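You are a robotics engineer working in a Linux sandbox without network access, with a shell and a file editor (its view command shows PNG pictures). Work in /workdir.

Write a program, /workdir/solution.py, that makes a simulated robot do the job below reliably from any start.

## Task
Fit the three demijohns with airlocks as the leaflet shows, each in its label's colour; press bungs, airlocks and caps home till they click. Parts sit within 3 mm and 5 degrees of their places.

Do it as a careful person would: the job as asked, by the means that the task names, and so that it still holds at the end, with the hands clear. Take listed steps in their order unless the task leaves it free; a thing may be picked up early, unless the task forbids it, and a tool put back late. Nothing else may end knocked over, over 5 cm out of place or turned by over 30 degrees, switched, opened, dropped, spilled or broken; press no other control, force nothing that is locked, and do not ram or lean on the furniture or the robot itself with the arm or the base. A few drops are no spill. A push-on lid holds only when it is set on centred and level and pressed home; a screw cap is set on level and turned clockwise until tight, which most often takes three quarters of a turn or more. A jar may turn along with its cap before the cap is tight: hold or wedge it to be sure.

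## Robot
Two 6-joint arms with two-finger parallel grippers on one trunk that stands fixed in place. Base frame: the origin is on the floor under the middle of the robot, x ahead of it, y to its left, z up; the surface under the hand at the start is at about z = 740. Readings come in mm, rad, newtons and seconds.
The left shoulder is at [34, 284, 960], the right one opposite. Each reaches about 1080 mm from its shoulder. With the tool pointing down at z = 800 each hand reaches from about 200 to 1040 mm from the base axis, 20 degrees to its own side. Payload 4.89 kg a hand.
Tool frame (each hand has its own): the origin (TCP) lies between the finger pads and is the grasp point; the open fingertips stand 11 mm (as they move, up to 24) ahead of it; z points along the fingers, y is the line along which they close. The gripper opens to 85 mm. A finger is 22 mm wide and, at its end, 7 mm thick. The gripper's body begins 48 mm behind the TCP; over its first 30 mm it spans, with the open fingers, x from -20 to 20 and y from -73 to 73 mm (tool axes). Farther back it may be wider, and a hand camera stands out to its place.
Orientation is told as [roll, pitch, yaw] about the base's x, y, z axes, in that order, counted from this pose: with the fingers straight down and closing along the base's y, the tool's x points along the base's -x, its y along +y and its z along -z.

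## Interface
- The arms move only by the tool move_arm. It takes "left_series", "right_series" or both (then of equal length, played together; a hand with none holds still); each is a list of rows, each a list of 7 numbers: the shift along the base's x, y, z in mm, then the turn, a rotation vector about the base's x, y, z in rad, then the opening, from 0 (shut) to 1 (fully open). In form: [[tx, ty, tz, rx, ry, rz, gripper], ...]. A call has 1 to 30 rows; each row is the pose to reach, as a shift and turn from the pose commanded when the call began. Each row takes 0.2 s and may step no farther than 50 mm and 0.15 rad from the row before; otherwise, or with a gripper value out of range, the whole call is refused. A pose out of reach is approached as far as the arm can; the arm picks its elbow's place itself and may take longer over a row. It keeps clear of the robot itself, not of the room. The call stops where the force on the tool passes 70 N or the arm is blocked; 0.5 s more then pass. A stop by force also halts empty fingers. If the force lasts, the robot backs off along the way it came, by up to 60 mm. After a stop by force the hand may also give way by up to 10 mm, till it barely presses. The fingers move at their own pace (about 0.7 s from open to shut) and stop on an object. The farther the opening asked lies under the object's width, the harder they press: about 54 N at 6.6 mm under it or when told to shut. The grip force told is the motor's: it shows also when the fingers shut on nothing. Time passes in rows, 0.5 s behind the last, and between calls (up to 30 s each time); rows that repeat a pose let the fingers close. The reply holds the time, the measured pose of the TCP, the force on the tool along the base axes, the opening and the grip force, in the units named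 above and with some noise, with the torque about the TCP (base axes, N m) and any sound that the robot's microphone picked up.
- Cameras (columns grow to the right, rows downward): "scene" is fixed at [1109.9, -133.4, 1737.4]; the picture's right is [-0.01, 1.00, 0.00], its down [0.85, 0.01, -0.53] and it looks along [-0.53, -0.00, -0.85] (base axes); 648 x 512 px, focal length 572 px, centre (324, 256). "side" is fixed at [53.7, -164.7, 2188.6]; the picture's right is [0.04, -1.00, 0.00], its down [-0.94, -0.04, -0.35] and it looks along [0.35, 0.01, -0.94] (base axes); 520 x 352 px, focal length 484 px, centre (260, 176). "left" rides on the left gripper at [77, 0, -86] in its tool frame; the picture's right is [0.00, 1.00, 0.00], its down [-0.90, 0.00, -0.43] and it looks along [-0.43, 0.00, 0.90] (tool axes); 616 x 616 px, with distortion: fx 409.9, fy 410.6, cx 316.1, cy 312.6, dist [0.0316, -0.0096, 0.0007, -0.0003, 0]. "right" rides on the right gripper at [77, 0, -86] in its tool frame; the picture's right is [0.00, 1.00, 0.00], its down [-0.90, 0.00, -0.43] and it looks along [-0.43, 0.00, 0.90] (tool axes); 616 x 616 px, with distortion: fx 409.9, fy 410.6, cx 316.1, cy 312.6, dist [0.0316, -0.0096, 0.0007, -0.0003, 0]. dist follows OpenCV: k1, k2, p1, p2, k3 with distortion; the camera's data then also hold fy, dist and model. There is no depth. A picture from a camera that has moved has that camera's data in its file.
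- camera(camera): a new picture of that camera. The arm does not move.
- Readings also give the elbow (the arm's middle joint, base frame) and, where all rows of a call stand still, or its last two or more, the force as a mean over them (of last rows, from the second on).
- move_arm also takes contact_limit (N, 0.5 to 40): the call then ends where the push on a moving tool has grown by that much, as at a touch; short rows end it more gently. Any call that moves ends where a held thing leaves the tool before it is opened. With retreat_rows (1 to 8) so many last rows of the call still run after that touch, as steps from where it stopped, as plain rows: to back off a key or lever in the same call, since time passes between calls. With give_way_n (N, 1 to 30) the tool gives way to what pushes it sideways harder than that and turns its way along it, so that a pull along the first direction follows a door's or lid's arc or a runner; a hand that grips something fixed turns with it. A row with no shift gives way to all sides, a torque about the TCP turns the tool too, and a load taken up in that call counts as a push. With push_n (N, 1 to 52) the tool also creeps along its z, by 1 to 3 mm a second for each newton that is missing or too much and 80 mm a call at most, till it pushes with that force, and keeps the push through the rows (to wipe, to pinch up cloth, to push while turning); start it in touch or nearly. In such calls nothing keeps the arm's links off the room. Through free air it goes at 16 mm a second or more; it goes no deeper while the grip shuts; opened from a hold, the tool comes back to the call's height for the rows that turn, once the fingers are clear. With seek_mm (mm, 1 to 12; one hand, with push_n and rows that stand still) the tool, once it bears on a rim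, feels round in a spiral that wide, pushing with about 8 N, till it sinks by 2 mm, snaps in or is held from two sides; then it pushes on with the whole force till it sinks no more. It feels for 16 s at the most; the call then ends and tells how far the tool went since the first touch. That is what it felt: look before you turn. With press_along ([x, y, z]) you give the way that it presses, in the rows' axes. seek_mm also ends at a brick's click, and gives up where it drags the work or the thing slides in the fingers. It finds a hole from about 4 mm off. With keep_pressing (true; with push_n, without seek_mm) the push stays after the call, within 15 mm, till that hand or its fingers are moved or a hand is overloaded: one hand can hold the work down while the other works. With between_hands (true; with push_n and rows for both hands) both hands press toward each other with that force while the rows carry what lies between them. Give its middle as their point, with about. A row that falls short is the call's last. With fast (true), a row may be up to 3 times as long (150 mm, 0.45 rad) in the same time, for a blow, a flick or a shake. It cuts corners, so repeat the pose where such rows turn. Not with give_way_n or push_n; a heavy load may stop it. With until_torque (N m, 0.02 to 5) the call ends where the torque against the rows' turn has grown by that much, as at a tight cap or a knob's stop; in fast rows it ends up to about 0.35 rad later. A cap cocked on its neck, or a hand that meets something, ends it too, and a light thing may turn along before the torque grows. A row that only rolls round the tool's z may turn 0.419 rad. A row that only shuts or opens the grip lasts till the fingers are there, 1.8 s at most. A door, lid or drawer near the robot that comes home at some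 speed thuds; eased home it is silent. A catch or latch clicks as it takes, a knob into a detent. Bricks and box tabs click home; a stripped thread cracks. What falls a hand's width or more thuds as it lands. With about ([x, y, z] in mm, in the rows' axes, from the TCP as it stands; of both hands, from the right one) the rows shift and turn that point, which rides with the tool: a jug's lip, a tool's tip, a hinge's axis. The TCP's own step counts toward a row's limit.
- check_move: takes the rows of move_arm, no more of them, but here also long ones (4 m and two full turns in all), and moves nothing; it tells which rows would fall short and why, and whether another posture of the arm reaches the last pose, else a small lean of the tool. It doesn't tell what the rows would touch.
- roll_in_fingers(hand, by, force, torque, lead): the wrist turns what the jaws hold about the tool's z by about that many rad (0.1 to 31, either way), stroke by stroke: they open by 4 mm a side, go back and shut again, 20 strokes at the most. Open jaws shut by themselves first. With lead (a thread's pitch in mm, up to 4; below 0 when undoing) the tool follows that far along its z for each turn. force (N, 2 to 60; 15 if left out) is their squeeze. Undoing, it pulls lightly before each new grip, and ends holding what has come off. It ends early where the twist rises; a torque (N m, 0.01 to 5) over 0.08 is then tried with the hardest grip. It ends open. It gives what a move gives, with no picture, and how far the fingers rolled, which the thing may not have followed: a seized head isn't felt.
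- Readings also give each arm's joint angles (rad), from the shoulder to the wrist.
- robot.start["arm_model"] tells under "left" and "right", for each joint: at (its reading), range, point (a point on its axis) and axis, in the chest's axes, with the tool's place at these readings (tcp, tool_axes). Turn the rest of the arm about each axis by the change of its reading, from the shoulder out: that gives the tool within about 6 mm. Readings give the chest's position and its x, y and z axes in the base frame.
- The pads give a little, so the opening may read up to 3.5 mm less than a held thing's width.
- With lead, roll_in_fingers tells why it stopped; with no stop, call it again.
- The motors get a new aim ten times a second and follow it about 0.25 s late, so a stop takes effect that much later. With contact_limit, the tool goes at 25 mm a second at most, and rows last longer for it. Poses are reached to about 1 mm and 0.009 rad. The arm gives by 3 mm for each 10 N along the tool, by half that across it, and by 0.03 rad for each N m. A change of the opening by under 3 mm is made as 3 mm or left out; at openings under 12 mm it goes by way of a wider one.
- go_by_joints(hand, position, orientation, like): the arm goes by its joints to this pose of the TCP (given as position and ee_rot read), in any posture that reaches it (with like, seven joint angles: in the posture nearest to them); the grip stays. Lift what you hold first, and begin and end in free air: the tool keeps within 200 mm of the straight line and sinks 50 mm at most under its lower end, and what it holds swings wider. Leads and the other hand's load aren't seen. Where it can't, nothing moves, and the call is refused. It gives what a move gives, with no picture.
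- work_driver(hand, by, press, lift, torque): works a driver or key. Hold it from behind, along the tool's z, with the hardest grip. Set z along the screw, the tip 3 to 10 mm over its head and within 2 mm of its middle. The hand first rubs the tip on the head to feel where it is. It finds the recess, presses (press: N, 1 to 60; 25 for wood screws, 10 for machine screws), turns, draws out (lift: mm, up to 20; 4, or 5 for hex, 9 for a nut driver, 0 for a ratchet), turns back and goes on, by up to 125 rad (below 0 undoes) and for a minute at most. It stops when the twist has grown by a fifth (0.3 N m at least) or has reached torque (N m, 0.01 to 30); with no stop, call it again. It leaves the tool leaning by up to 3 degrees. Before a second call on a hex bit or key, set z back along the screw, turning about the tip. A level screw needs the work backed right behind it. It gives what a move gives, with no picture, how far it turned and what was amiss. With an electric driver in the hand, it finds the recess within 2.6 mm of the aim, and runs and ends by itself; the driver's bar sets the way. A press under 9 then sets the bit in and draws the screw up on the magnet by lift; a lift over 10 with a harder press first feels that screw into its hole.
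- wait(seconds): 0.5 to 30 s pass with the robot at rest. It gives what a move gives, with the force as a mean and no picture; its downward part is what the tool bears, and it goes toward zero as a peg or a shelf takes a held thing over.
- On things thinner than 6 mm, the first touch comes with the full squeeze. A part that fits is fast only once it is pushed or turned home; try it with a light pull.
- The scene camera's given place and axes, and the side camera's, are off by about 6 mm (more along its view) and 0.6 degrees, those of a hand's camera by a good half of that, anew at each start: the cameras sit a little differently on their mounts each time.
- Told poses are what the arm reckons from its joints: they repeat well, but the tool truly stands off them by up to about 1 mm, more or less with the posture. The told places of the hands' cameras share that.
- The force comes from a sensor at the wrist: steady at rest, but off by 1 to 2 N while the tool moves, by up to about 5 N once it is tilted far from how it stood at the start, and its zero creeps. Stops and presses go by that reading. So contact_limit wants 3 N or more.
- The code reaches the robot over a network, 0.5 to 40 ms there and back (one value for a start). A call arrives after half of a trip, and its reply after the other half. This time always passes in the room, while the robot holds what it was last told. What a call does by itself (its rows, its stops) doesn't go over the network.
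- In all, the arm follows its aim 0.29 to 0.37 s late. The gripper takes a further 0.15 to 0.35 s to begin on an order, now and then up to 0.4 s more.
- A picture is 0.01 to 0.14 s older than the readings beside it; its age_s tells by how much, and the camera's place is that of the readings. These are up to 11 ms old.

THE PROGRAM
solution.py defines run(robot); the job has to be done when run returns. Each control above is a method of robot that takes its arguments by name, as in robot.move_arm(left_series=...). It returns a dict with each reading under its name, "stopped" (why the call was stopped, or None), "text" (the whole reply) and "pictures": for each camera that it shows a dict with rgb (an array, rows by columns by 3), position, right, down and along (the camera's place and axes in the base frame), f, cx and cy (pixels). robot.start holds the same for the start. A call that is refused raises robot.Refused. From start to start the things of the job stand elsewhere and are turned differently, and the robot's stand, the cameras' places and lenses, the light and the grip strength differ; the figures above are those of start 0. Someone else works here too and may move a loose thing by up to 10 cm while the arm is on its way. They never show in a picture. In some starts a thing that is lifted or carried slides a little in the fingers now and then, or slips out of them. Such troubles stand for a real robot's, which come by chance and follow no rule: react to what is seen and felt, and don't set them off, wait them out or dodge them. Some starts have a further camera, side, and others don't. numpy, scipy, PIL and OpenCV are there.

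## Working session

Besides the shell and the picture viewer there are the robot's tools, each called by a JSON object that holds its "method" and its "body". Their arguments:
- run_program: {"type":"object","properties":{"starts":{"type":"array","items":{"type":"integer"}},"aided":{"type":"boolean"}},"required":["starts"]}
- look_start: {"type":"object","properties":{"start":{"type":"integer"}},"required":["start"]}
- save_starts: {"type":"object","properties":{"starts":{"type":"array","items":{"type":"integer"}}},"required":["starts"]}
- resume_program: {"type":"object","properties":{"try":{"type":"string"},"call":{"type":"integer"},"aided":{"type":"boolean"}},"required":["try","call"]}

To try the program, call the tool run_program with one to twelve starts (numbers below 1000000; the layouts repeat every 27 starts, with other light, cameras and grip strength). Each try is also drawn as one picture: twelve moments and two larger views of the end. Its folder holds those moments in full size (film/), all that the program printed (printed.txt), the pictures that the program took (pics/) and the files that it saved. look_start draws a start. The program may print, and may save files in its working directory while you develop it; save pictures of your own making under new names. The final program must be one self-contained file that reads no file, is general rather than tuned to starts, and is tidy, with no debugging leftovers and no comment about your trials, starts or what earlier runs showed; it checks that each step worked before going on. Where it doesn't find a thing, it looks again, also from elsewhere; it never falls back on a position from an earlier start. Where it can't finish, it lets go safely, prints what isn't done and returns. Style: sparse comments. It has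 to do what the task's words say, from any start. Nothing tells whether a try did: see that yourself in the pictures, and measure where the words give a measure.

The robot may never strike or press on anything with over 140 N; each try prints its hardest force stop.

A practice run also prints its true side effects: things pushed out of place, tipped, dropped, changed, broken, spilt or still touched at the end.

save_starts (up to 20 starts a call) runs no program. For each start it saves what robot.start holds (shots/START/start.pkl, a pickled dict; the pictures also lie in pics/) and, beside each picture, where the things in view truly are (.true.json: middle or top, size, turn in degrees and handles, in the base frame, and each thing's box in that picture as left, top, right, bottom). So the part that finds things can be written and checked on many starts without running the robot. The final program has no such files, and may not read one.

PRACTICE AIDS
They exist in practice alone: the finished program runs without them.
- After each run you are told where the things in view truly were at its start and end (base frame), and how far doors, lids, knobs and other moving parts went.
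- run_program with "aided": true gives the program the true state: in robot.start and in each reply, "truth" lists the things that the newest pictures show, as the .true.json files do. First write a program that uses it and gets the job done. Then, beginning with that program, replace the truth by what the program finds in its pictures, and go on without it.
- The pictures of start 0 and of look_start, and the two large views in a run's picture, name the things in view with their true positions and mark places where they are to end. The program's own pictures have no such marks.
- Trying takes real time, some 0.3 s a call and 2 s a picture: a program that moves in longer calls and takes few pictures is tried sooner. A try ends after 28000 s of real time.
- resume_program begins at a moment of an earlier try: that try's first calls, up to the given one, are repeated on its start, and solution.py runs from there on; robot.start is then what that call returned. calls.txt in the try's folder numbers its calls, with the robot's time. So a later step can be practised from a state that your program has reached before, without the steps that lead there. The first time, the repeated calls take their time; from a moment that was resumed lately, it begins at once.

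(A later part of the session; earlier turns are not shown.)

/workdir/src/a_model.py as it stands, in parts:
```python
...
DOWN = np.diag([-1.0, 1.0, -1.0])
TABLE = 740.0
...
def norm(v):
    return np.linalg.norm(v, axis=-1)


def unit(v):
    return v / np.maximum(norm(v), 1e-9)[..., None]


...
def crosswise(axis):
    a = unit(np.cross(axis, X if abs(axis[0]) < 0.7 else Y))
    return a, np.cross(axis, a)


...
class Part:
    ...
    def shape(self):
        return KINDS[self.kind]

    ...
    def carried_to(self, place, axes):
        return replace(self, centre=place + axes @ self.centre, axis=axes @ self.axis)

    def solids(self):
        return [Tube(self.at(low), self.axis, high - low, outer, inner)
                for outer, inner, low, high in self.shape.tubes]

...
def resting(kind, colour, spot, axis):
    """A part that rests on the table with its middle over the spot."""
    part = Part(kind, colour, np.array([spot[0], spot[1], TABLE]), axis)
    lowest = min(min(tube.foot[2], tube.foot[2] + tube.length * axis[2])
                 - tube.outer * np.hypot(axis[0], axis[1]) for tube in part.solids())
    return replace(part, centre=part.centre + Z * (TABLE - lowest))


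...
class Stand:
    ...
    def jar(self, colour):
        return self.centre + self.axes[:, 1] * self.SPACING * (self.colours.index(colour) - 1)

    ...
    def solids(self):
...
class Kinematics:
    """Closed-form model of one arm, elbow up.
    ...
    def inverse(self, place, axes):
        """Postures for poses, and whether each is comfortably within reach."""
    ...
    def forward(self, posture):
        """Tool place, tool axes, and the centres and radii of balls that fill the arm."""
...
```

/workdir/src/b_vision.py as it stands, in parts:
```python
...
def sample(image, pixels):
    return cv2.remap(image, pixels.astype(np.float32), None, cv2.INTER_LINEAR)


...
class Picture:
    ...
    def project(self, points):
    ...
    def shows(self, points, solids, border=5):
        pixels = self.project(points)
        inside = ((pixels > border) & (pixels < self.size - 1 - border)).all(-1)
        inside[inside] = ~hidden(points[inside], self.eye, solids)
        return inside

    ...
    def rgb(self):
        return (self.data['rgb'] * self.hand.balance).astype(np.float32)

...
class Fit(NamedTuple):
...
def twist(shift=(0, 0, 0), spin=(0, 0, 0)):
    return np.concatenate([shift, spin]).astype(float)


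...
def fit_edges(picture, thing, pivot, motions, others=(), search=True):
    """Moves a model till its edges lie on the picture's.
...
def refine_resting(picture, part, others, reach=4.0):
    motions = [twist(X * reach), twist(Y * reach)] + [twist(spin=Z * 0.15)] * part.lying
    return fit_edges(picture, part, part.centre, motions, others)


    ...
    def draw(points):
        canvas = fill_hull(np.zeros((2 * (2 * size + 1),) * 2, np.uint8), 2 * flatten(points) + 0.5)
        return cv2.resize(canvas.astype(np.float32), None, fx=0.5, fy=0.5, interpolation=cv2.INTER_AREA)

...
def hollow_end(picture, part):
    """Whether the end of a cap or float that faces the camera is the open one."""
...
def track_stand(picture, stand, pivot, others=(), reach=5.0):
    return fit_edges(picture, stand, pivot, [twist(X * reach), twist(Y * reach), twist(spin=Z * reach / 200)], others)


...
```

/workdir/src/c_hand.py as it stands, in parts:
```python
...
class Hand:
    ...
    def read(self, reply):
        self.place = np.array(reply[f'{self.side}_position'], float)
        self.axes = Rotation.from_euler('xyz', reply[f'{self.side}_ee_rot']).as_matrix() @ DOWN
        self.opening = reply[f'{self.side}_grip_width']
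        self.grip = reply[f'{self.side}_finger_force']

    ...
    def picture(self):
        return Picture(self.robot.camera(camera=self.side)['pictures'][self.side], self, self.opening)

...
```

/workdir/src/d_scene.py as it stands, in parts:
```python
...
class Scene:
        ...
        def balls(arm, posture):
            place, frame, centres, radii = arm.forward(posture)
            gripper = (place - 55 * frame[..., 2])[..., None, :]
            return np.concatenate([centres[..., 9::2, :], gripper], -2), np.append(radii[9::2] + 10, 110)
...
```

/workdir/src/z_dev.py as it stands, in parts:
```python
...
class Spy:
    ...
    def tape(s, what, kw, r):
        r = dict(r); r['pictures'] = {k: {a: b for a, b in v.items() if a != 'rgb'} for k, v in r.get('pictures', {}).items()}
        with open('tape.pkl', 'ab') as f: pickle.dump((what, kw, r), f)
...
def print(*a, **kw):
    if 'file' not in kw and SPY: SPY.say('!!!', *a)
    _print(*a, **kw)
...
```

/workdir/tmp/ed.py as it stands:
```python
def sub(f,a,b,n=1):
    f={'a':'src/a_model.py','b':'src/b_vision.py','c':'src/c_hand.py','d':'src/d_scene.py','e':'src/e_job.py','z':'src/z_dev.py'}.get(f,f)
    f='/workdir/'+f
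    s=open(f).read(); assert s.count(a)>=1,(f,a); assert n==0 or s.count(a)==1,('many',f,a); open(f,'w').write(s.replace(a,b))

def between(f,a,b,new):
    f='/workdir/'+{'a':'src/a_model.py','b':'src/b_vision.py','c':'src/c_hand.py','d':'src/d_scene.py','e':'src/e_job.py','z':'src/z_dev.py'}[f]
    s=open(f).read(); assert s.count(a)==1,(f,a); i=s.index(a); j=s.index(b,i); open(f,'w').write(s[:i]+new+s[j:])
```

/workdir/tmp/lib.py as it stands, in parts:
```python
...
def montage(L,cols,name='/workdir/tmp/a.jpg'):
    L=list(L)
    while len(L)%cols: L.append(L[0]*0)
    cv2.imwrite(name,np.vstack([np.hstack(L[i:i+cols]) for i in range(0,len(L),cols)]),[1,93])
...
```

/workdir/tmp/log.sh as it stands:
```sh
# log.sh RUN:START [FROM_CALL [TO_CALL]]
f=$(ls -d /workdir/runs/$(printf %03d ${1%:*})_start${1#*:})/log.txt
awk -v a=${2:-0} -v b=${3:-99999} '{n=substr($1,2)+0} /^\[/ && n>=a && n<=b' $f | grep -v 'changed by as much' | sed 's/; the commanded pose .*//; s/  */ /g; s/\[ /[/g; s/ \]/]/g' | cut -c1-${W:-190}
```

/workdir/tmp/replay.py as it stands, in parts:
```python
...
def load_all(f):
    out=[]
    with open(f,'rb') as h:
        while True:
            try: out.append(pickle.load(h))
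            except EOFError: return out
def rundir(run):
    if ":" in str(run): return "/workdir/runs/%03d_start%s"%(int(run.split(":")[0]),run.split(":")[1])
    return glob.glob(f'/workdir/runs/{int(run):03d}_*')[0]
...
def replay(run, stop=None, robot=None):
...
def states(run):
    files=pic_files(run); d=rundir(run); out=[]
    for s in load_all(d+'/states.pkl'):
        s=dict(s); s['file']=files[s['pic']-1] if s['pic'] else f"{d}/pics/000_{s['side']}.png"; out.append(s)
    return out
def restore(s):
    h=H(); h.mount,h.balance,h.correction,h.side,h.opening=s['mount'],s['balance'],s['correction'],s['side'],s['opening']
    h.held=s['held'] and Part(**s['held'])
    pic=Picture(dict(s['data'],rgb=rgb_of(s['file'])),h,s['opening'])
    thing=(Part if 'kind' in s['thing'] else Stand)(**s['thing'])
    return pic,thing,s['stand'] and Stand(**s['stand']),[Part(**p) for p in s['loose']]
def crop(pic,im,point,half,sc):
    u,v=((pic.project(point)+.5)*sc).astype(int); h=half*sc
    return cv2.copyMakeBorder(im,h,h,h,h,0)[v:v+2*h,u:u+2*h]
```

```bash
cd /workdir && cat > tmp/k1.py <<'E'
exec(open('/workdir/tmp/replay.py').read())
T=load_all(rundir('14:8')+'/tape.pkl'); st=T[0][2]
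arm=Kinematics(st['arm_model']['right'],np.array(st['chest position']))
print(vars(arm))
for i in (246,251,252,253):
    r=T[i][2]; p=np.array(r['right_position']); A=Rotation.from_euler('xyz',r['right_ee_rot']).as_matrix()@DOWN
    q,ok=arm.inverse(p,A); _,_,balls,radii=arm.forward(q)
    print(i,p,q,r['right_joint angles'],r['right_elbow']); print(balls[[13,14,20,25,26,30,31,35]].tolist().__repr__()[:0],balls[[14,25,26,30,35]].round(0).tolist())
print(T[252][2]['text'][-600:])
E
python tmp/k1.py; ls runs/014_start8/film
```

```text
{'base': array([  60., -420.,  960.]), 'upper': np.float64(424.9775051063002), 'fore': np.float64(391.9760582750902), 'offset': np.float64(133.99086999999997), 'upper_offset': np.float64(137.99533000000002), 'wrist': np.float64(100.06566000000005), 'tool': np.float64(242.02787), 'limit': array([2.97, 1.95, 0.  , 2.86, 4.76, 2.97, 3.05])}
00_0s.png
01_23s.png
02_57s.png
03_97s.png
04_149s.png
05_188s.png
06_235s.png
07_292s.png
08_365s.png
09_479s.png
10_601s.png
11_737s.pngTraceback (most recent call last):
  File "/workdir/tmp/k1.py", line 6, in <module>
    r=T[i][2]; p=np.array(r['right_position']); A=Rotation.from_euler('xyz',r['right_ee_rot']).as_matrix()@DOWN
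                          ~^^^^^^^^^^^^^^^^^^
KeyError: 'right_position'
```

View /workdir/runs/014_start8/film.png

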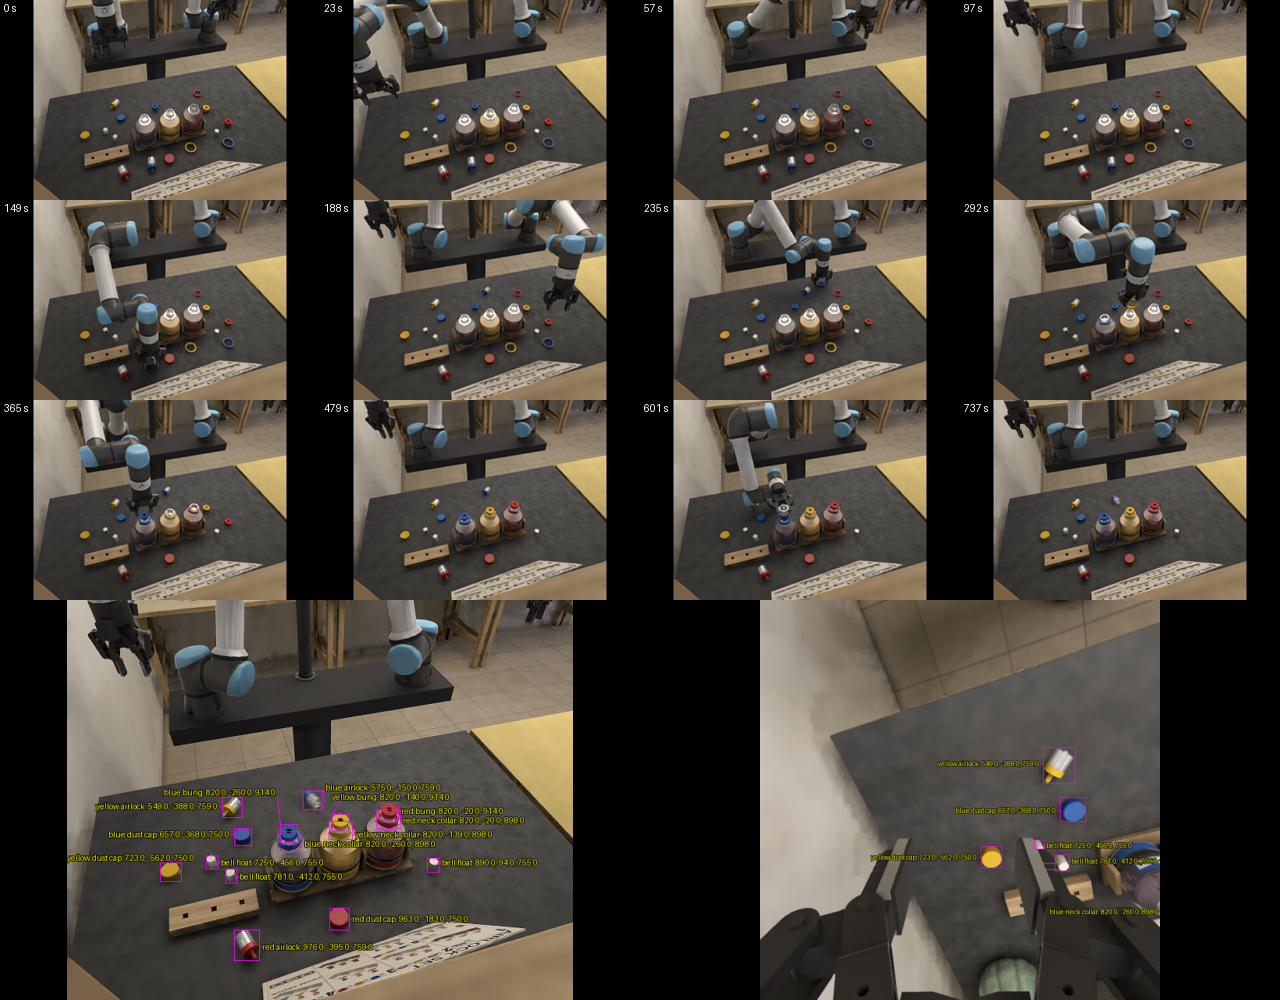

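```bash
cd /workdir && sed -i 's/(246,251,252,253)/(245,251,252,253)/' tmp/k1.py && python tmp/k1.py; python -c "
import cv2; im=cv2.imread('runs/014_start8/film/10_601s.png'); print(im.shape); cv2.imwrite('tmp/a.jpg',cv2.resize(im[60:360,100:420],None,fx=3,fy=3,interpolation=2))"; grep -h -i 'leant\|forearm\|wrist' runs/014_*/log.txt | cut -c1-150 | sort | uniq | head -20
```

```text
{'base': array([  60., -420.,  960.]), 'upper': np.float64(424.9775051063002), 'fore': np.float64(391.9760582750902), 'offset': np.float64(133.99086999999997), 'upper_offset': np.float64(137.99533000000002), 'wrist': np.float64(100.06566000000005), 'tool': np.float64(242.02787), 'limit': array([2.97, 1.95, 0.  , 2.86, 4.76, 2.97, 3.05])}
245 [ 804.6 -259.2  977.9] [ 0.05  0.9   1.77  1.58 -0.05  0.  ] [0.052, 0.895, 0.0, 1.772, 4.243, 1.625, 0.003] [391.0, -395.0, 1226.1]
 [[391.0, -402.0, 1226.0], [570.0, -393.0, 877.0], [571.0, -409.0, 877.0], [563.0, -259.0, 877.0], [563.0, -259.0, 985.0]]
251 [ 805.3 -259.6  970.5] [ 0.06  0.91  1.76  1.57 -0.07 -0.  ] [0.056, 0.913, 0.0, 1.765, 4.25, 1.637, -0.003] [394.9, -393.9, 1220.0]
 [[396.0, -401.0, 1220.0], [571.0, -391.0, 870.0], [572.0, -407.0, 870.0], [564.0, -257.0, 870.0], [563.0, -257.0, 978.0]]
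252 [ 806.6 -259.1  951.1] [ 0.06  0.98  1.73  1.62 -0.07 -0.  ] [0.059, 0.983, 0.0, 1.726, 4.323, 1.642, 0.0] [411.9, -392.0, 1195.9]
 [[413.0, -399.0, 1196.0], [577.0, -389.0, 840.0], [578.0, -405.0, 840.0], [569.0, -256.0, 840.0], [564.0, -256.0, 948.0]]
253 [ 807.1 -259.6 1051.5] [ 0.06  0.77  1.77  1.62 -0.07 -0.  ] [0.058, 0.773, 0.0, 1.768, 4.157, 1.642, 0.0] [356.0, -396.0, 1264.1]
 [[357.0, -403.0, 1264.0], [578.0, -390.0, 940.0], [579.0, -406.0, 940.0], [570.0, -256.0, 940.0], [565.0, -256.0, 1048.0]]
: 27.5
right_joint angles: [0.059, 0.983, 0.0, 1.726, 4.323, 1.642, 0.0]
right_elbow: [411.9, -392.0, 1195.9]
right joints allow a turn about the tool's z of: [2.967, -2.967]
the right tool went since the first touch: [0.9, 0.1, -17.3]
the right forearm leant on something, up to 76 N
chest position: [-0.0, 0.5, 960.0]
chest axes: [[1.0, 0.0, 0.0001], [0.0, 1.0, -0.0004], [-0.0001, 0.0004, 1.0]]
heard: snap
hardest press of base, trunk or arm so far: 74 N
stops so far: 1
stopped in row 5 (right hand): the arm was blocked (forearm on something outside); the commanded pose is now the measured one
(400, 640, 3)
[252 p66 535s]    . the right tool went since the first touch: [0.9, 0.1, -17.3] | the right forearm leant on something, up to 76 N | heard: snap | ha
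[252 p66 535s] !!! Trying again: stopped in row 5 (right hand): the arm was blocked (forearm on something outside)
[253 p66 539s]    . the right forearm leant on something, up to 35 N | heard: pop | hardest press of base, trunk or arm so far: 74 N | stops so far: 1
[278 p74 580s]    . the right tool went since the first touch: [1.9, 1.3, -12.2] | the right forearm leant on something, up to 76 N | hardest press of
[278 p74 580s] !!! Trying again: stopped in row 5 (right hand): the arm was blocked (forearm on something outside)
[292 p78 601s]    . the right tool went since the first touch: [1.5, 0.4, -14.0] | the right forearm leant on something, up to 76 N | hardest press of
[292 p78 601s] !!! Trying again: stopped in row 5 (right hand): the arm was blocked (forearm on something outside)
[293 p78 606s]    . the right forearm leant on something, up to 18 N | hardest press of base, trunk or arm so far: 74 N | stops so far: 3
[307 p82 624s]    . the right tool went since the first touch: [1.4, 0.4, -12.4] | the right forearm leant on something, up to 75 N | hardest press of
[307 p82 624s] !!! Trying again: stopped in row 5 (right hand): the arm was blocked (forearm on something outside)
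[308 p82 628s]    . the right forearm leant on something, up to 27 N | hardest press of base, trunk or arm so far: 74 N | stops so far: 4
[310 p84 636s]    . the right tool went since the first touch: [4.4, -1.6, -21.1] | the right forearm leant on something, up to 24 N | heard: snap | s
[321 p86 645s]    . the right tool went since the first touch: [0.8, 0.0, -11.2] | the right forearm leant on something, up to 77 N | hardest press of
[321 p86 645s] !!! Trying again: stopped in row 5 (right hand): the arm was blocked (forearm on something outside)
[322 p86 650s]    . the right forearm leant on something, up to 27 N | hardest press of base, trunk or arm so far: 76 N | stops so far: 5
[334 p90 668s]    . the right tool went since the first touch: [2.7, 0.3, -10.9] | the right forearm leant on something, up to 104 N | hardest press o
[334 p90 668s] !!! Trying again: stopped in row 5 (right hand): the arm was blocked (forearm on something outside)
[335 p90 673s]    . the right forearm leant on something, up to 5 N | hardest press of base, trunk or arm so far: 101 N | stops so far: 6
[335 p92 694s]    . the right tool went since the first touch: [4.3, -0.3, -20.8] | the right forearm leant on something, up to 6 N | heard: snap | st
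[347 p94 689s]    . the right tool went since the first touch: [1.3, 0.1, -13.3] | the right forearm leant on something, up to 77 N | hardest press of
```

View /workdir/tmp/a.jpg

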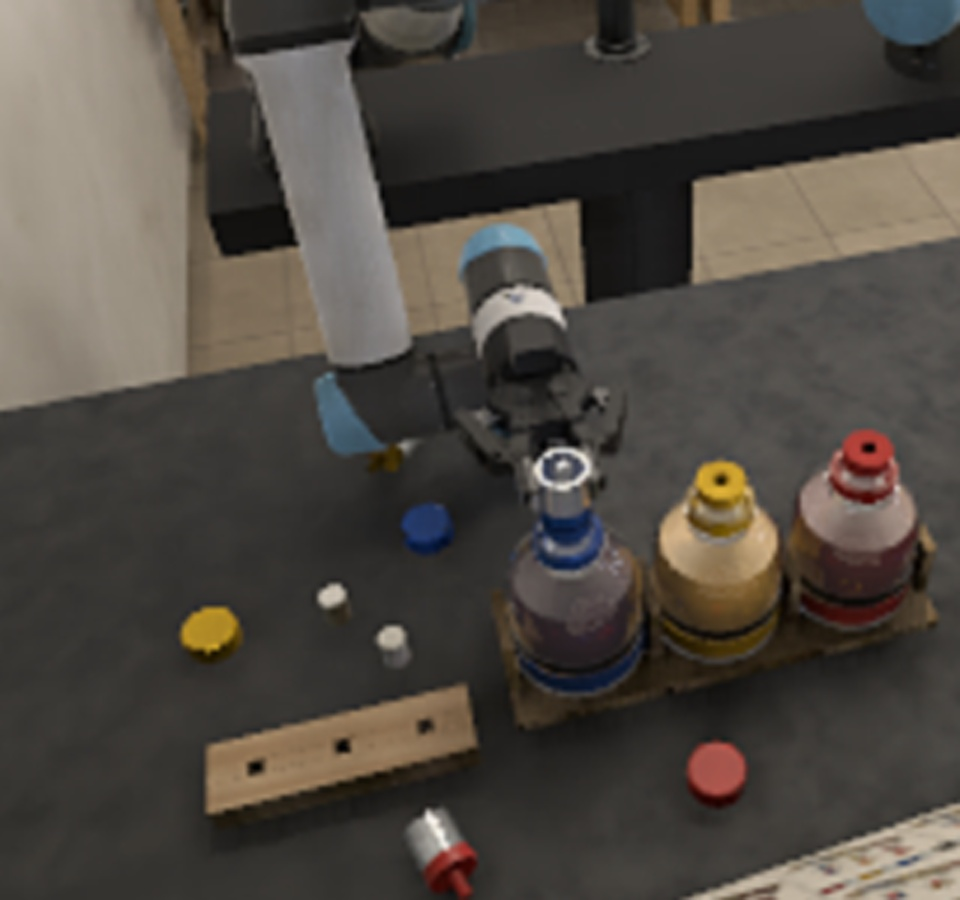

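```bash
cd /workdir && cat > tmp/k1.py <<'E'
exec(open('/workdir/tmp/replay.py').read())
for run in ('14:8','14:3','14:16','14:19'):
  T=load_all(rundir(run)+'/tape.pkl'); st=T[0][2]
  arm=Kinematics(st['arm_model']['right'],np.array(st['chest position'])); ya=None; last=None
  for i,(w,k,r) in enumerate(T):
    for t in r.get('truth') or []:
        if t['name']==('yellow airlock' if run=='14:8' else 'red airlock') and (t['centre'],t['yaw'])!=ya: ya=(t['centre'],t['yaw']); print(run,i,'   ',ya,t['tilt'])
    if w=='move' and 'right_series' in k and run in('14:8','14:3'):
        p=np.array(r['right_position']); A=Rotation.from_euler('xyz',r['right_ee_rot']).as_matrix()@DOWN
        q,ok=arm.inverse(p,A); _,_,balls,radii=arm.forward(q)
        if balls[25,2]<862 and i<330: print(run,i,balls[25].round(0),unit(balls[25]-balls[14]),'leant' in r['text'],bool(r['stopped']))
E
python tmp/k1.py | grep '14:8\|14:3' | head -40; bash tmp/log.sh 14:19 | grep -B7 -A9 'not in the fingers\|not between' | grep -v ' stand '
```

```text
14:8 0     ([550.0, -393.0, 759.0], -42.0) 90
14:8 252     ([551.0, -392.0, 759.0], 48.0) 90
14:8 252 [ 577. -389.  840.] [ 0.42  0.02 -0.91] True True
14:8 253     ([552.0, -390.0, 759.0], 48.0) 90
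14:8 261 [ 576. -393.  858.] [ 0.44  0.02 -0.9 ] False True
14:8 272 [ 575. -392.  860.] [ 0.44  0.02 -0.9 ] False True
14:8 276 [ 575. -391.  861.] [ 0.44  0.03 -0.9 ] False False
14:8 277 [ 575. -390.  860.] [ 0.44  0.03 -0.9 ] False True
14:8 278     ([551.0, -390.0, 759.0], 48.0) 90
14:8 278 [ 579. -388.  843.] [ 0.43  0.03 -0.9 ] True True
14:8 291 [ 574. -392.  860.] [ 0.44  0.02 -0.9 ] False True
14:8 292     ([552.0, -390.0, 759.0], 40.0) 88
14:8 292 [ 579. -389.  841.] [ 0.42  0.03 -0.91] True True
14:8 293     ([551.0, -390.0, 759.0], 48.0) 90
14:8 301 [ 574. -394.  860.] [ 0.44  0.02 -0.9 ] False True
14:8 307     ([552.0, -390.0, 759.0], 40.0) 88
14:8 307 [ 579. -391.  842.] [ 0.42  0.02 -0.91] True True
14:8 308     ([551.0, -390.0, 759.0], 48.0) 90
14:8 316 [ 576. -391.  858.] [ 0.44  0.02 -0.9 ] False True
14:8 320 [ 575. -394.  860.] [ 0.44  0.02 -0.9 ] False True
14:8 321     ([552.0, -389.0, 759.0], 38.0) 88
14:8 321 [ 578. -393.  842.] [ 0.42  0.02 -0.91] True True
14:8 322     ([551.0, -389.0, 759.0], 48.0) 90
14:8 334     ([552.0, -389.0, 759.0], 38.0) 88
14:8 335     ([550.0, -389.0, 759.0], 47.0) 90
14:8 347     ([551.0, -389.0, 759.0], 37.0) 88
14:8 348     ([550.0, -389.0, 759.0], 47.0) 90
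14:8 361     ([549.0, -388.0, 759.0], 47.0) 90
14:3 0     ([514.0, -327.0, 759.0], -172.0) 90
14:3 233 [ 500. -491.  837.] [ 0.26 -0.04 -0.96] False True
14:3 243 [ 489. -555.  854.] [ 0.29 -0.09 -0.95] False False
14:3 244 [ 488. -557.  856.] [ 0.29 -0.09 -0.95] False False
14:3 245 [ 488. -556.  846.] [ 0.28 -0.09 -0.96] False True
14:3 246 [ 493. -556.  826.] [ 0.26 -0.08 -0.96] False False
14:3 247 [ 488. -558.  837.] [ 0.26 -0.08 -0.96] False False
14:3 248 [ 488. -557.  857.] [ 0.29 -0.09 -0.95] False False
14:3 273 [ 531. -369.  845.] [ 0.34  0.04 -0.94] False True
14:3 296 [ 532. -370.  841.] [ 0.33  0.04 -0.94] False True
14:3 310     ([514.0, -322.0, 759.0], -82.0) 90
14:3 310 [ 534. -370.  834.] [ 0.33  0.03 -0.94] True True
[215 p56 459s] . heard: snap
[215 p56 459s] pressed -0.3 click F [-4.6, -1.3, 44.3] w 24.8 4.1
[217 p56 462s] ===== airlock blue real 493 in robot 381
[220 p57 471s] grasp right [739.5 -482.5 771.9] hover [0. 0. 215.] z [-0. 0. -10.] x [-8.9 4.6 0.] gap 47 held [10. 0. 12.9] fits err [-0.4 -0.8 0.] tilt 90/90
[222 p58 480s] at grasp 0.86/169 0.67 [730.3 -477.2 759.] err [-0.7 -0.2 0.] tilt 90/90
[225 p58 486s] . heard: thud | stopped in row 9 (right hand): the held thing left the tool
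[225 p58 486s] !!! Trying again: the blue airlock is not in the fingers
[232 p61 496s] grasp right [771.1 -529.4 771.9] hover [0. 0. 185.] z [0. -0. -10.] x [8.4 -5.4 0.] gap 28 held [10. 0. 12.9] fits err [-0.4 -0.7 0.] tilt 90/90
[234 p62 504s] at grasp 0.86/173 0.65 [780.1 -534.6 759.] err [0.1 -0.6 0.] tilt 90/90
[240 p63 517s] hold 0.78/173 moved [0.2 0.1 0.8] -0.1deg err [0.6 0.4 0.2] tilt 0/1 w 37.2 45.3
[241 p63 518s] seat right [804.8 -310.3 952.6] hover [-63.6 0. 89.7] z [10. 0. -0.] x [-0. 0. -10.] gap 23 held [10.5 0.1 14.4] 
[243 p64 522s] hold 0.80/175 moved [-0.1 0. 0.1] 0.0deg err [1.2 0.3 0.9] tilt 0/1 w 37.2 44.8
[243 p64 522s] mouth right 0.53/92 [820.8 -190.3] -0.2 err [0.8 -0.3] -0.2
--
[289 p73 630s] descended 1.0 0.4 20.0 F [0.6, 2.8, 0.7] w 37.6 44.5
[290 p73 632s] . heard: snap
[290 p73 632s] pushed -2.3 click F [4.4, 1.6, 43.1] w 37.6 44.4
[293 p73 637s] ===== float blue real 651 in robot 530
[297 p74 651s] grasp right [722.9 -89.2 789.5] hover [-57.5 15.4 257.2] z [2.5 -0.7 -9.7] x [-9.3 2.5 -2.6] gap 16 held [9. 0. 32.8] fits err [-0.3 -0.2 0.5] tilt 0/0
[299 p75 663s] at grasp 0.15/157 0.0 [725.1 -90. 755.5] err [11.1 -57. 0.5] tilt 0/0
[299 p75 663s] !!! Trying again: the white float is not between the fingers
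[304 p77 678s] grasp right [666.6 -56.1 787.3] hover [0. 0. 255.] z [0. 0. -10.] x [-10. 0. 0.] gap 25 held [0. 0. 31.8] fits err [-0.4 -0.1 0.5] tilt 0/0
[306 p78 689s] at grasp 0.86/156 0.95 [666.1 -55.8 755.5] err [-0.9 0.2 0.5] tilt 0/0
[311 p79 696s] hold 0.74/156 moved [0.1 0.1 0.3] 0.6deg err [-0.5 0. 0.1] tilt 0/0 w 22.4 25.7
[312 p79 698s] seat right [818.9 -310.3 995.4] hover [-0.2 -0. 84.] z [0. 0. -10.] x [-10. 0. -0.] gap 36 held [-0.3 0.1 31.9] 
[314 p80 700s] hold 0.80/156 moved [0. -0. -0.2] -0.1deg err [-0.7 -0.1 -0.4] tilt 0/0 w 22.4 25.2
[314 p80 700s] mouth right 0.70/280 [819.4 -190.3] 0.0 err [-0.6 -0.3] 0.0
--
[395 p101 862s] descended 1.0 0.1 7.0 F [-0.5, -0.5, 0.3] w 45.2 44.2
[396 p101 864s] . heard: snap
[396 p101 864s] pushed -5.2 click F [-4.5, -1.3, 34.7] w 45.2 45.0
[399 p101 868s] ===== cap red real 888 in robot 749
[402 p102 873s] grasp right [699.4 -636. 765.8] hover [0. 0. 105.] z [0. 0. -10.] x [-10. 0. 0.] gap 43 held [0. 0. 15.3] fits err [-0.6 -0. 0.5] tilt 0/0
[404 p103 878s] at grasp 0.85/190 0.99 [699.1 -635.7 750.5] err [-0.9 0.3 0.5] tilt 0/0
[408 p103 884s] . heard: thud | stopped in row 4 (right hand): the held thing left the tool
[408 p103 884s] !!! Trying again: the red cap is not in the fingers
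[412 p105 888s] grasp right [785.3 -573.1 765.8] hover [0. 0. 105.] z [0. 0. -10.] x [-10. 0. 0.] gap 38 held [0. 0. 15.3] fits err [0.3 -0.1 0.5] tilt 0/180
[414 p106 892s] at grasp 0.75/190 1.0 [785.7 -573. 750.5] err [0.7 0. 0.5] tilt 0/180
[419 p107 902s] hold 0.72/186 moved [0.2 0.2 0.4] -2.2deg err [0.1 -0.2 0.3] tilt 2/180 w 45.6 44.6
[420 p107 904s] seat right [820. -70.7 991.2] hover [1.6 0. 53.] z [-0.4 -0. -10.] x [-10. 0. 0.4] gap 36 held [0.2 0.2 15.7] 
[422 p108 906s] hold 0.73/186 moved [0. 0. -0.] -0.0deg err [0.8 0.1 -0.6] tilt 0/178 w 45.6 45.2
[422 p108 906s] mouth right 0.54/176 [823.5 -190.3] 0.0 err [3.5 -0.3] 0.0
[424 p109 907s] hold 0.73/186 moved [-0.1 0. 0.1] -0.1deg err [0.6 -0.6 0.2] tilt 0/178 w 45.6 45.5
```

```bash
cd /workdir && cat > tmp/s2.py <<'E'
exec(open('/workdir/tmp/replay.py').read())
L=[]
for s in states('14:19'):
    if s['pic'] in (102,103,104,105,106,107) and s['tag'] in ('stand','at grasp'):
        pic,t,st,lo=restore(s)
        c=[q for q in s['truth'] if q['name']=='red dust cap']
        if c:
            c=np.array(c[0]['centre']); h=int(36*410/norm(c-pic.eye))
            L.append(cv2.resize(crop(pic,draw(pic,[]),c,h,1),(300,300),interpolation=2))
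montage(L,len(L))
E
python tmp/s2.py; bash tmp/log.sh 14:19 422 450 | grep -v ' hold'
```

```text
[422 p108 906s] mouth right 0.54/176 [823.5 -190.3] 0.0 err [3.5 -0.3] 0.0
[424 p109 907s] mouth right 0.58/185 [823.6 -190.2] 0.0 err [3.6 -0.2] 0.0
[424 p109 907s] aimed off [-0.3 0.1 13.6]
[425 p109 908s] descended 1.0 13.6 7.0 F [-1.6, -0.4, 1.1] w 45.6 45.5
[427 p110 909s] mouth right 0.60/229 [819.5 -189.9] 0.0 err [-0.5 0.1] 0.0
[430 p111 912s] mouth right 0.56/178 [823.2 -190.3] 0.0 err [3.2 -0.3] 0.0
[432 p111 914s] aimed off [-0.2 0.4 13.4]
[433 p111 915s] descended 1.0 13.4 7.0 F [-1.8, -0.2, 1.4] w 45.6 44.9
[435 p112 916s] mouth right 0.60/199 [823.2 -190.2] 0.0 err [3.2 -0.2] 0.0
[436 p112 917s] aimed off [-0.3 0.2 13.7]
[437 p112 918s] descended 1.0 13.7 7.0 F [-0.6, -0.1, -0.6] w 45.6 45.0
[439 p113 919s] mouth right 0.55/189 [823.4 -190.3] 0.0 err [3.4 -0.3] 0.0
[440 p113 920s] aimed off [-0.5 0.2 13.5]
[441 p113 921s] descended 1.0 13.5 7.0 F [-1.5, 0.0, -0.3] w 45.6 44.7
[442 p113 922s] !!! Trying again: the red cap does not go in
[444 p114 924s] stand right 0.68/633 [819.2 -190.4] -0.0 err [-0.8 -0.4] -0.0
[446 p115 926s] stand right 0.71/658 [819.5 -190.5] -0.0 err [-0.5 -0.5] -0.0
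[447 p115 927s] seat right [820.4 -70.7 991.1] hover [1.5 -0. 53.] z [-0.4 0. -10.] x [-10. -0. 0.4] gap 36 held [0.3 0.2 15.6] 
[449 p116 929s] mouth right 0.57/176 [823.5 -190.2] -0.0 err [3.5 -0.2] -0.0
```

View /workdir/tmp/a.jpg

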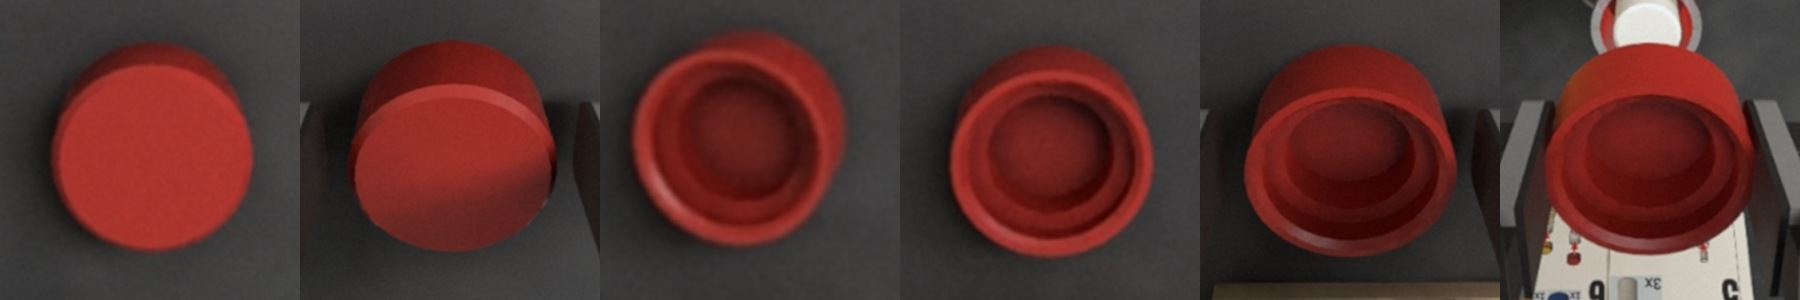

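```bash
cd /workdir && python - <<'E'
exec(open('tmp/ed.py').read())
between('b',"def hollow_end(","def track_stand(",'''def roughness(picture, part, screens):
    """How much relief the end that faces the camera shows; None where the picture can't tell."""
    outward = part.axis * np.sign((picture.eye - part.centre) @ part.axis)
    face = part.centre + outward * part.shape.length / 2
    ticks = np.linspace(-1, 1, 25)
    grid = np.stack(np.meshgrid(ticks, ticks), -1)
    points = face + 0.82 * part.shape.radius * grid @ np.array(crosswise(part.axis))
    inside = norm(grid) <= 1
    seen = picture.shows(points[inside], picture.gripper + screens)
    if not seen.all() or norm(face - picture.eye) > 420 or unit(picture.eye - face) @ outward < 0.3:
        return None
    shade = np.log(sample(cv2.GaussianBlur(picture.rgb.mean(2), (0, 0), 1.2), picture.project(points)) + 10)
    smooth = cv2.GaussianBlur(shade * inside, (0, 0), 2.5) / (cv2.GaussianBlur(1.0 * inside, (0, 0), 2.5) + 1e-6)
    return float(np.std((shade - smooth)[inside]))


''')
E
cat > tmp/t3.py <<'E'
exec(open('/workdir/tmp/replay.py').read())
R={}
for run in sys.argv[1:]:
  seen=set()
  for s in states(run):
    if s['pic'] in seen or not s['correction'].any() or s['tag'] not in('stand','at grasp'): continue
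    seen.add(s['pic']); pic,t,st,lo=restore(s)
    load=pic.hand.held.carried_to(pic.tool_place,pic.tool_axes).solids() if pic.hand.held else []
    for q in s['truth'] or []:
        kind='cap' if 'cap' in q['name'] else 'float' if 'float' in q['name'] else 'bung' if 'bung' in q['name'] else None
        if kind and q['centre'][2]<780 and (q['tilt']<20 or q['tilt']>160) and norm(np.array(q['centre'])-pic.eye)<430:
            p=resting(kind,'white' if kind=='float' else q['name'].split()[0],q['centre'],Z if q['tilt']<20 else -Z)
            f=refine_resting(pic,p,st.solids()+load)
            if f.support<0.4: continue
            r=roughness(pic,f.thing,st.solids()+load)
            if r is not None: R.setdefault((kind,q['tilt']>160,s['tag']),[]).append(r)
for k,v in sorted(R.items()): print(k,len(v),np.round(np.percentile(v,[0,50,90,98,100]),3).tolist())
E
python tmp/t3.py 13:0 14:8 14:16 14:19 14:3 &
cat > tmp/t4.py <<'E'
exec(open('/workdir/tmp/replay.py').read())
import inspect
R={}
for run in sys.argv[1:]:
  for s in states(run):
    if s['tag']!='mouth': continue
    pic,t,st,lo=restore(s); q=[q for q in s['truth'] if 'stand' in q['name']]
    if not q: continue
    true=replace(st,centre=np.append(q[0]['centre'][:2],TABLE),yaw=np.radians(q[0]['yaw']+90))
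    load=pic.hand.held.carried_to(pic.tool_place,pic.tool_axes).solids(); st=replace(st,focus=t.focus); c=t.focus
    a=fit_edges(pic,st,st.centre,[twist(X*5),twist(Y*5)],load,search=False); b=fit_edges(pic,st,st.centre,[twist(X*5),twist(Y*5)],load)
    R.setdefault(pic.hand.held.kind,[]).append([norm((st.jar(c)-true.jar(c))[:2]),norm((a.thing.jar(c)-true.jar(c))[:2]),norm((b.thing.jar(c)-true.jar(c))[:2]),a.support,b.support])
for k,v in R.items(): v=np.array(v); print(k,len(v),'median',np.median(v,0).round(2).tolist(),'max',v.max(0).round(2).tolist(),'min',v.min(0).round(2).tolist()[3:])
E
python tmp/t4.py 13:0 14:8 14:16 14:19 14:3; wait
```

```text
collar 15 median [0.76, 0.71, 0.71, 0.69, 0.69] max [1.84, 1.61, 1.61, 0.76, 0.76] min [0.44, 0.48]
bung 15 median [0.86, 1.08, 1.08, 0.8, 0.79] max [1.35, 1.47, 1.48, 0.88, 0.88] min [0.64, 0.65]
airlock 66 median [0.94, 0.97, 1.01, 0.43, 0.43] max [5.42, 8.57, 5.42, 0.66, 0.66] min [0.21, 0.28]
float 6 median [0.83, 0.61, 0.61, 0.67, 0.67] max [1.34, 1.67, 1.69, 0.7, 0.7] min [0.62, 0.63]
cap 43 median [0.58, 0.4, 0.49, 0.58, 0.59] max [3.58, 3.55, 5.2, 0.67, 0.67] min [0.54, 0.54]
('bung', False, 'at grasp') 16 [0.129, 0.149, 0.184, 0.188, 0.189]
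('bung', False, 'stand') 39 [0.047, 0.181, 0.212, 0.256, 0.297]
('cap', False, 'at grasp') 6 [0.012, 0.018, 0.022, 0.023, 0.023]
('cap', False, 'stand') 27 [0.001, 0.004, 0.006, 0.007, 0.007]
('cap', True, 'at grasp') 1 [0.148, 0.148, 0.148, 0.148, 0.148]
('cap', True, 'stand') 3 [0.1, 0.106, 0.126, 0.13, 0.131]
('float', False, 'at grasp') 11 [0.002, 0.009, 0.018, 0.019, 0.019]
('float', False, 'stand') 85 [0.001, 0.005, 0.013, 0.016, 0.019]
```

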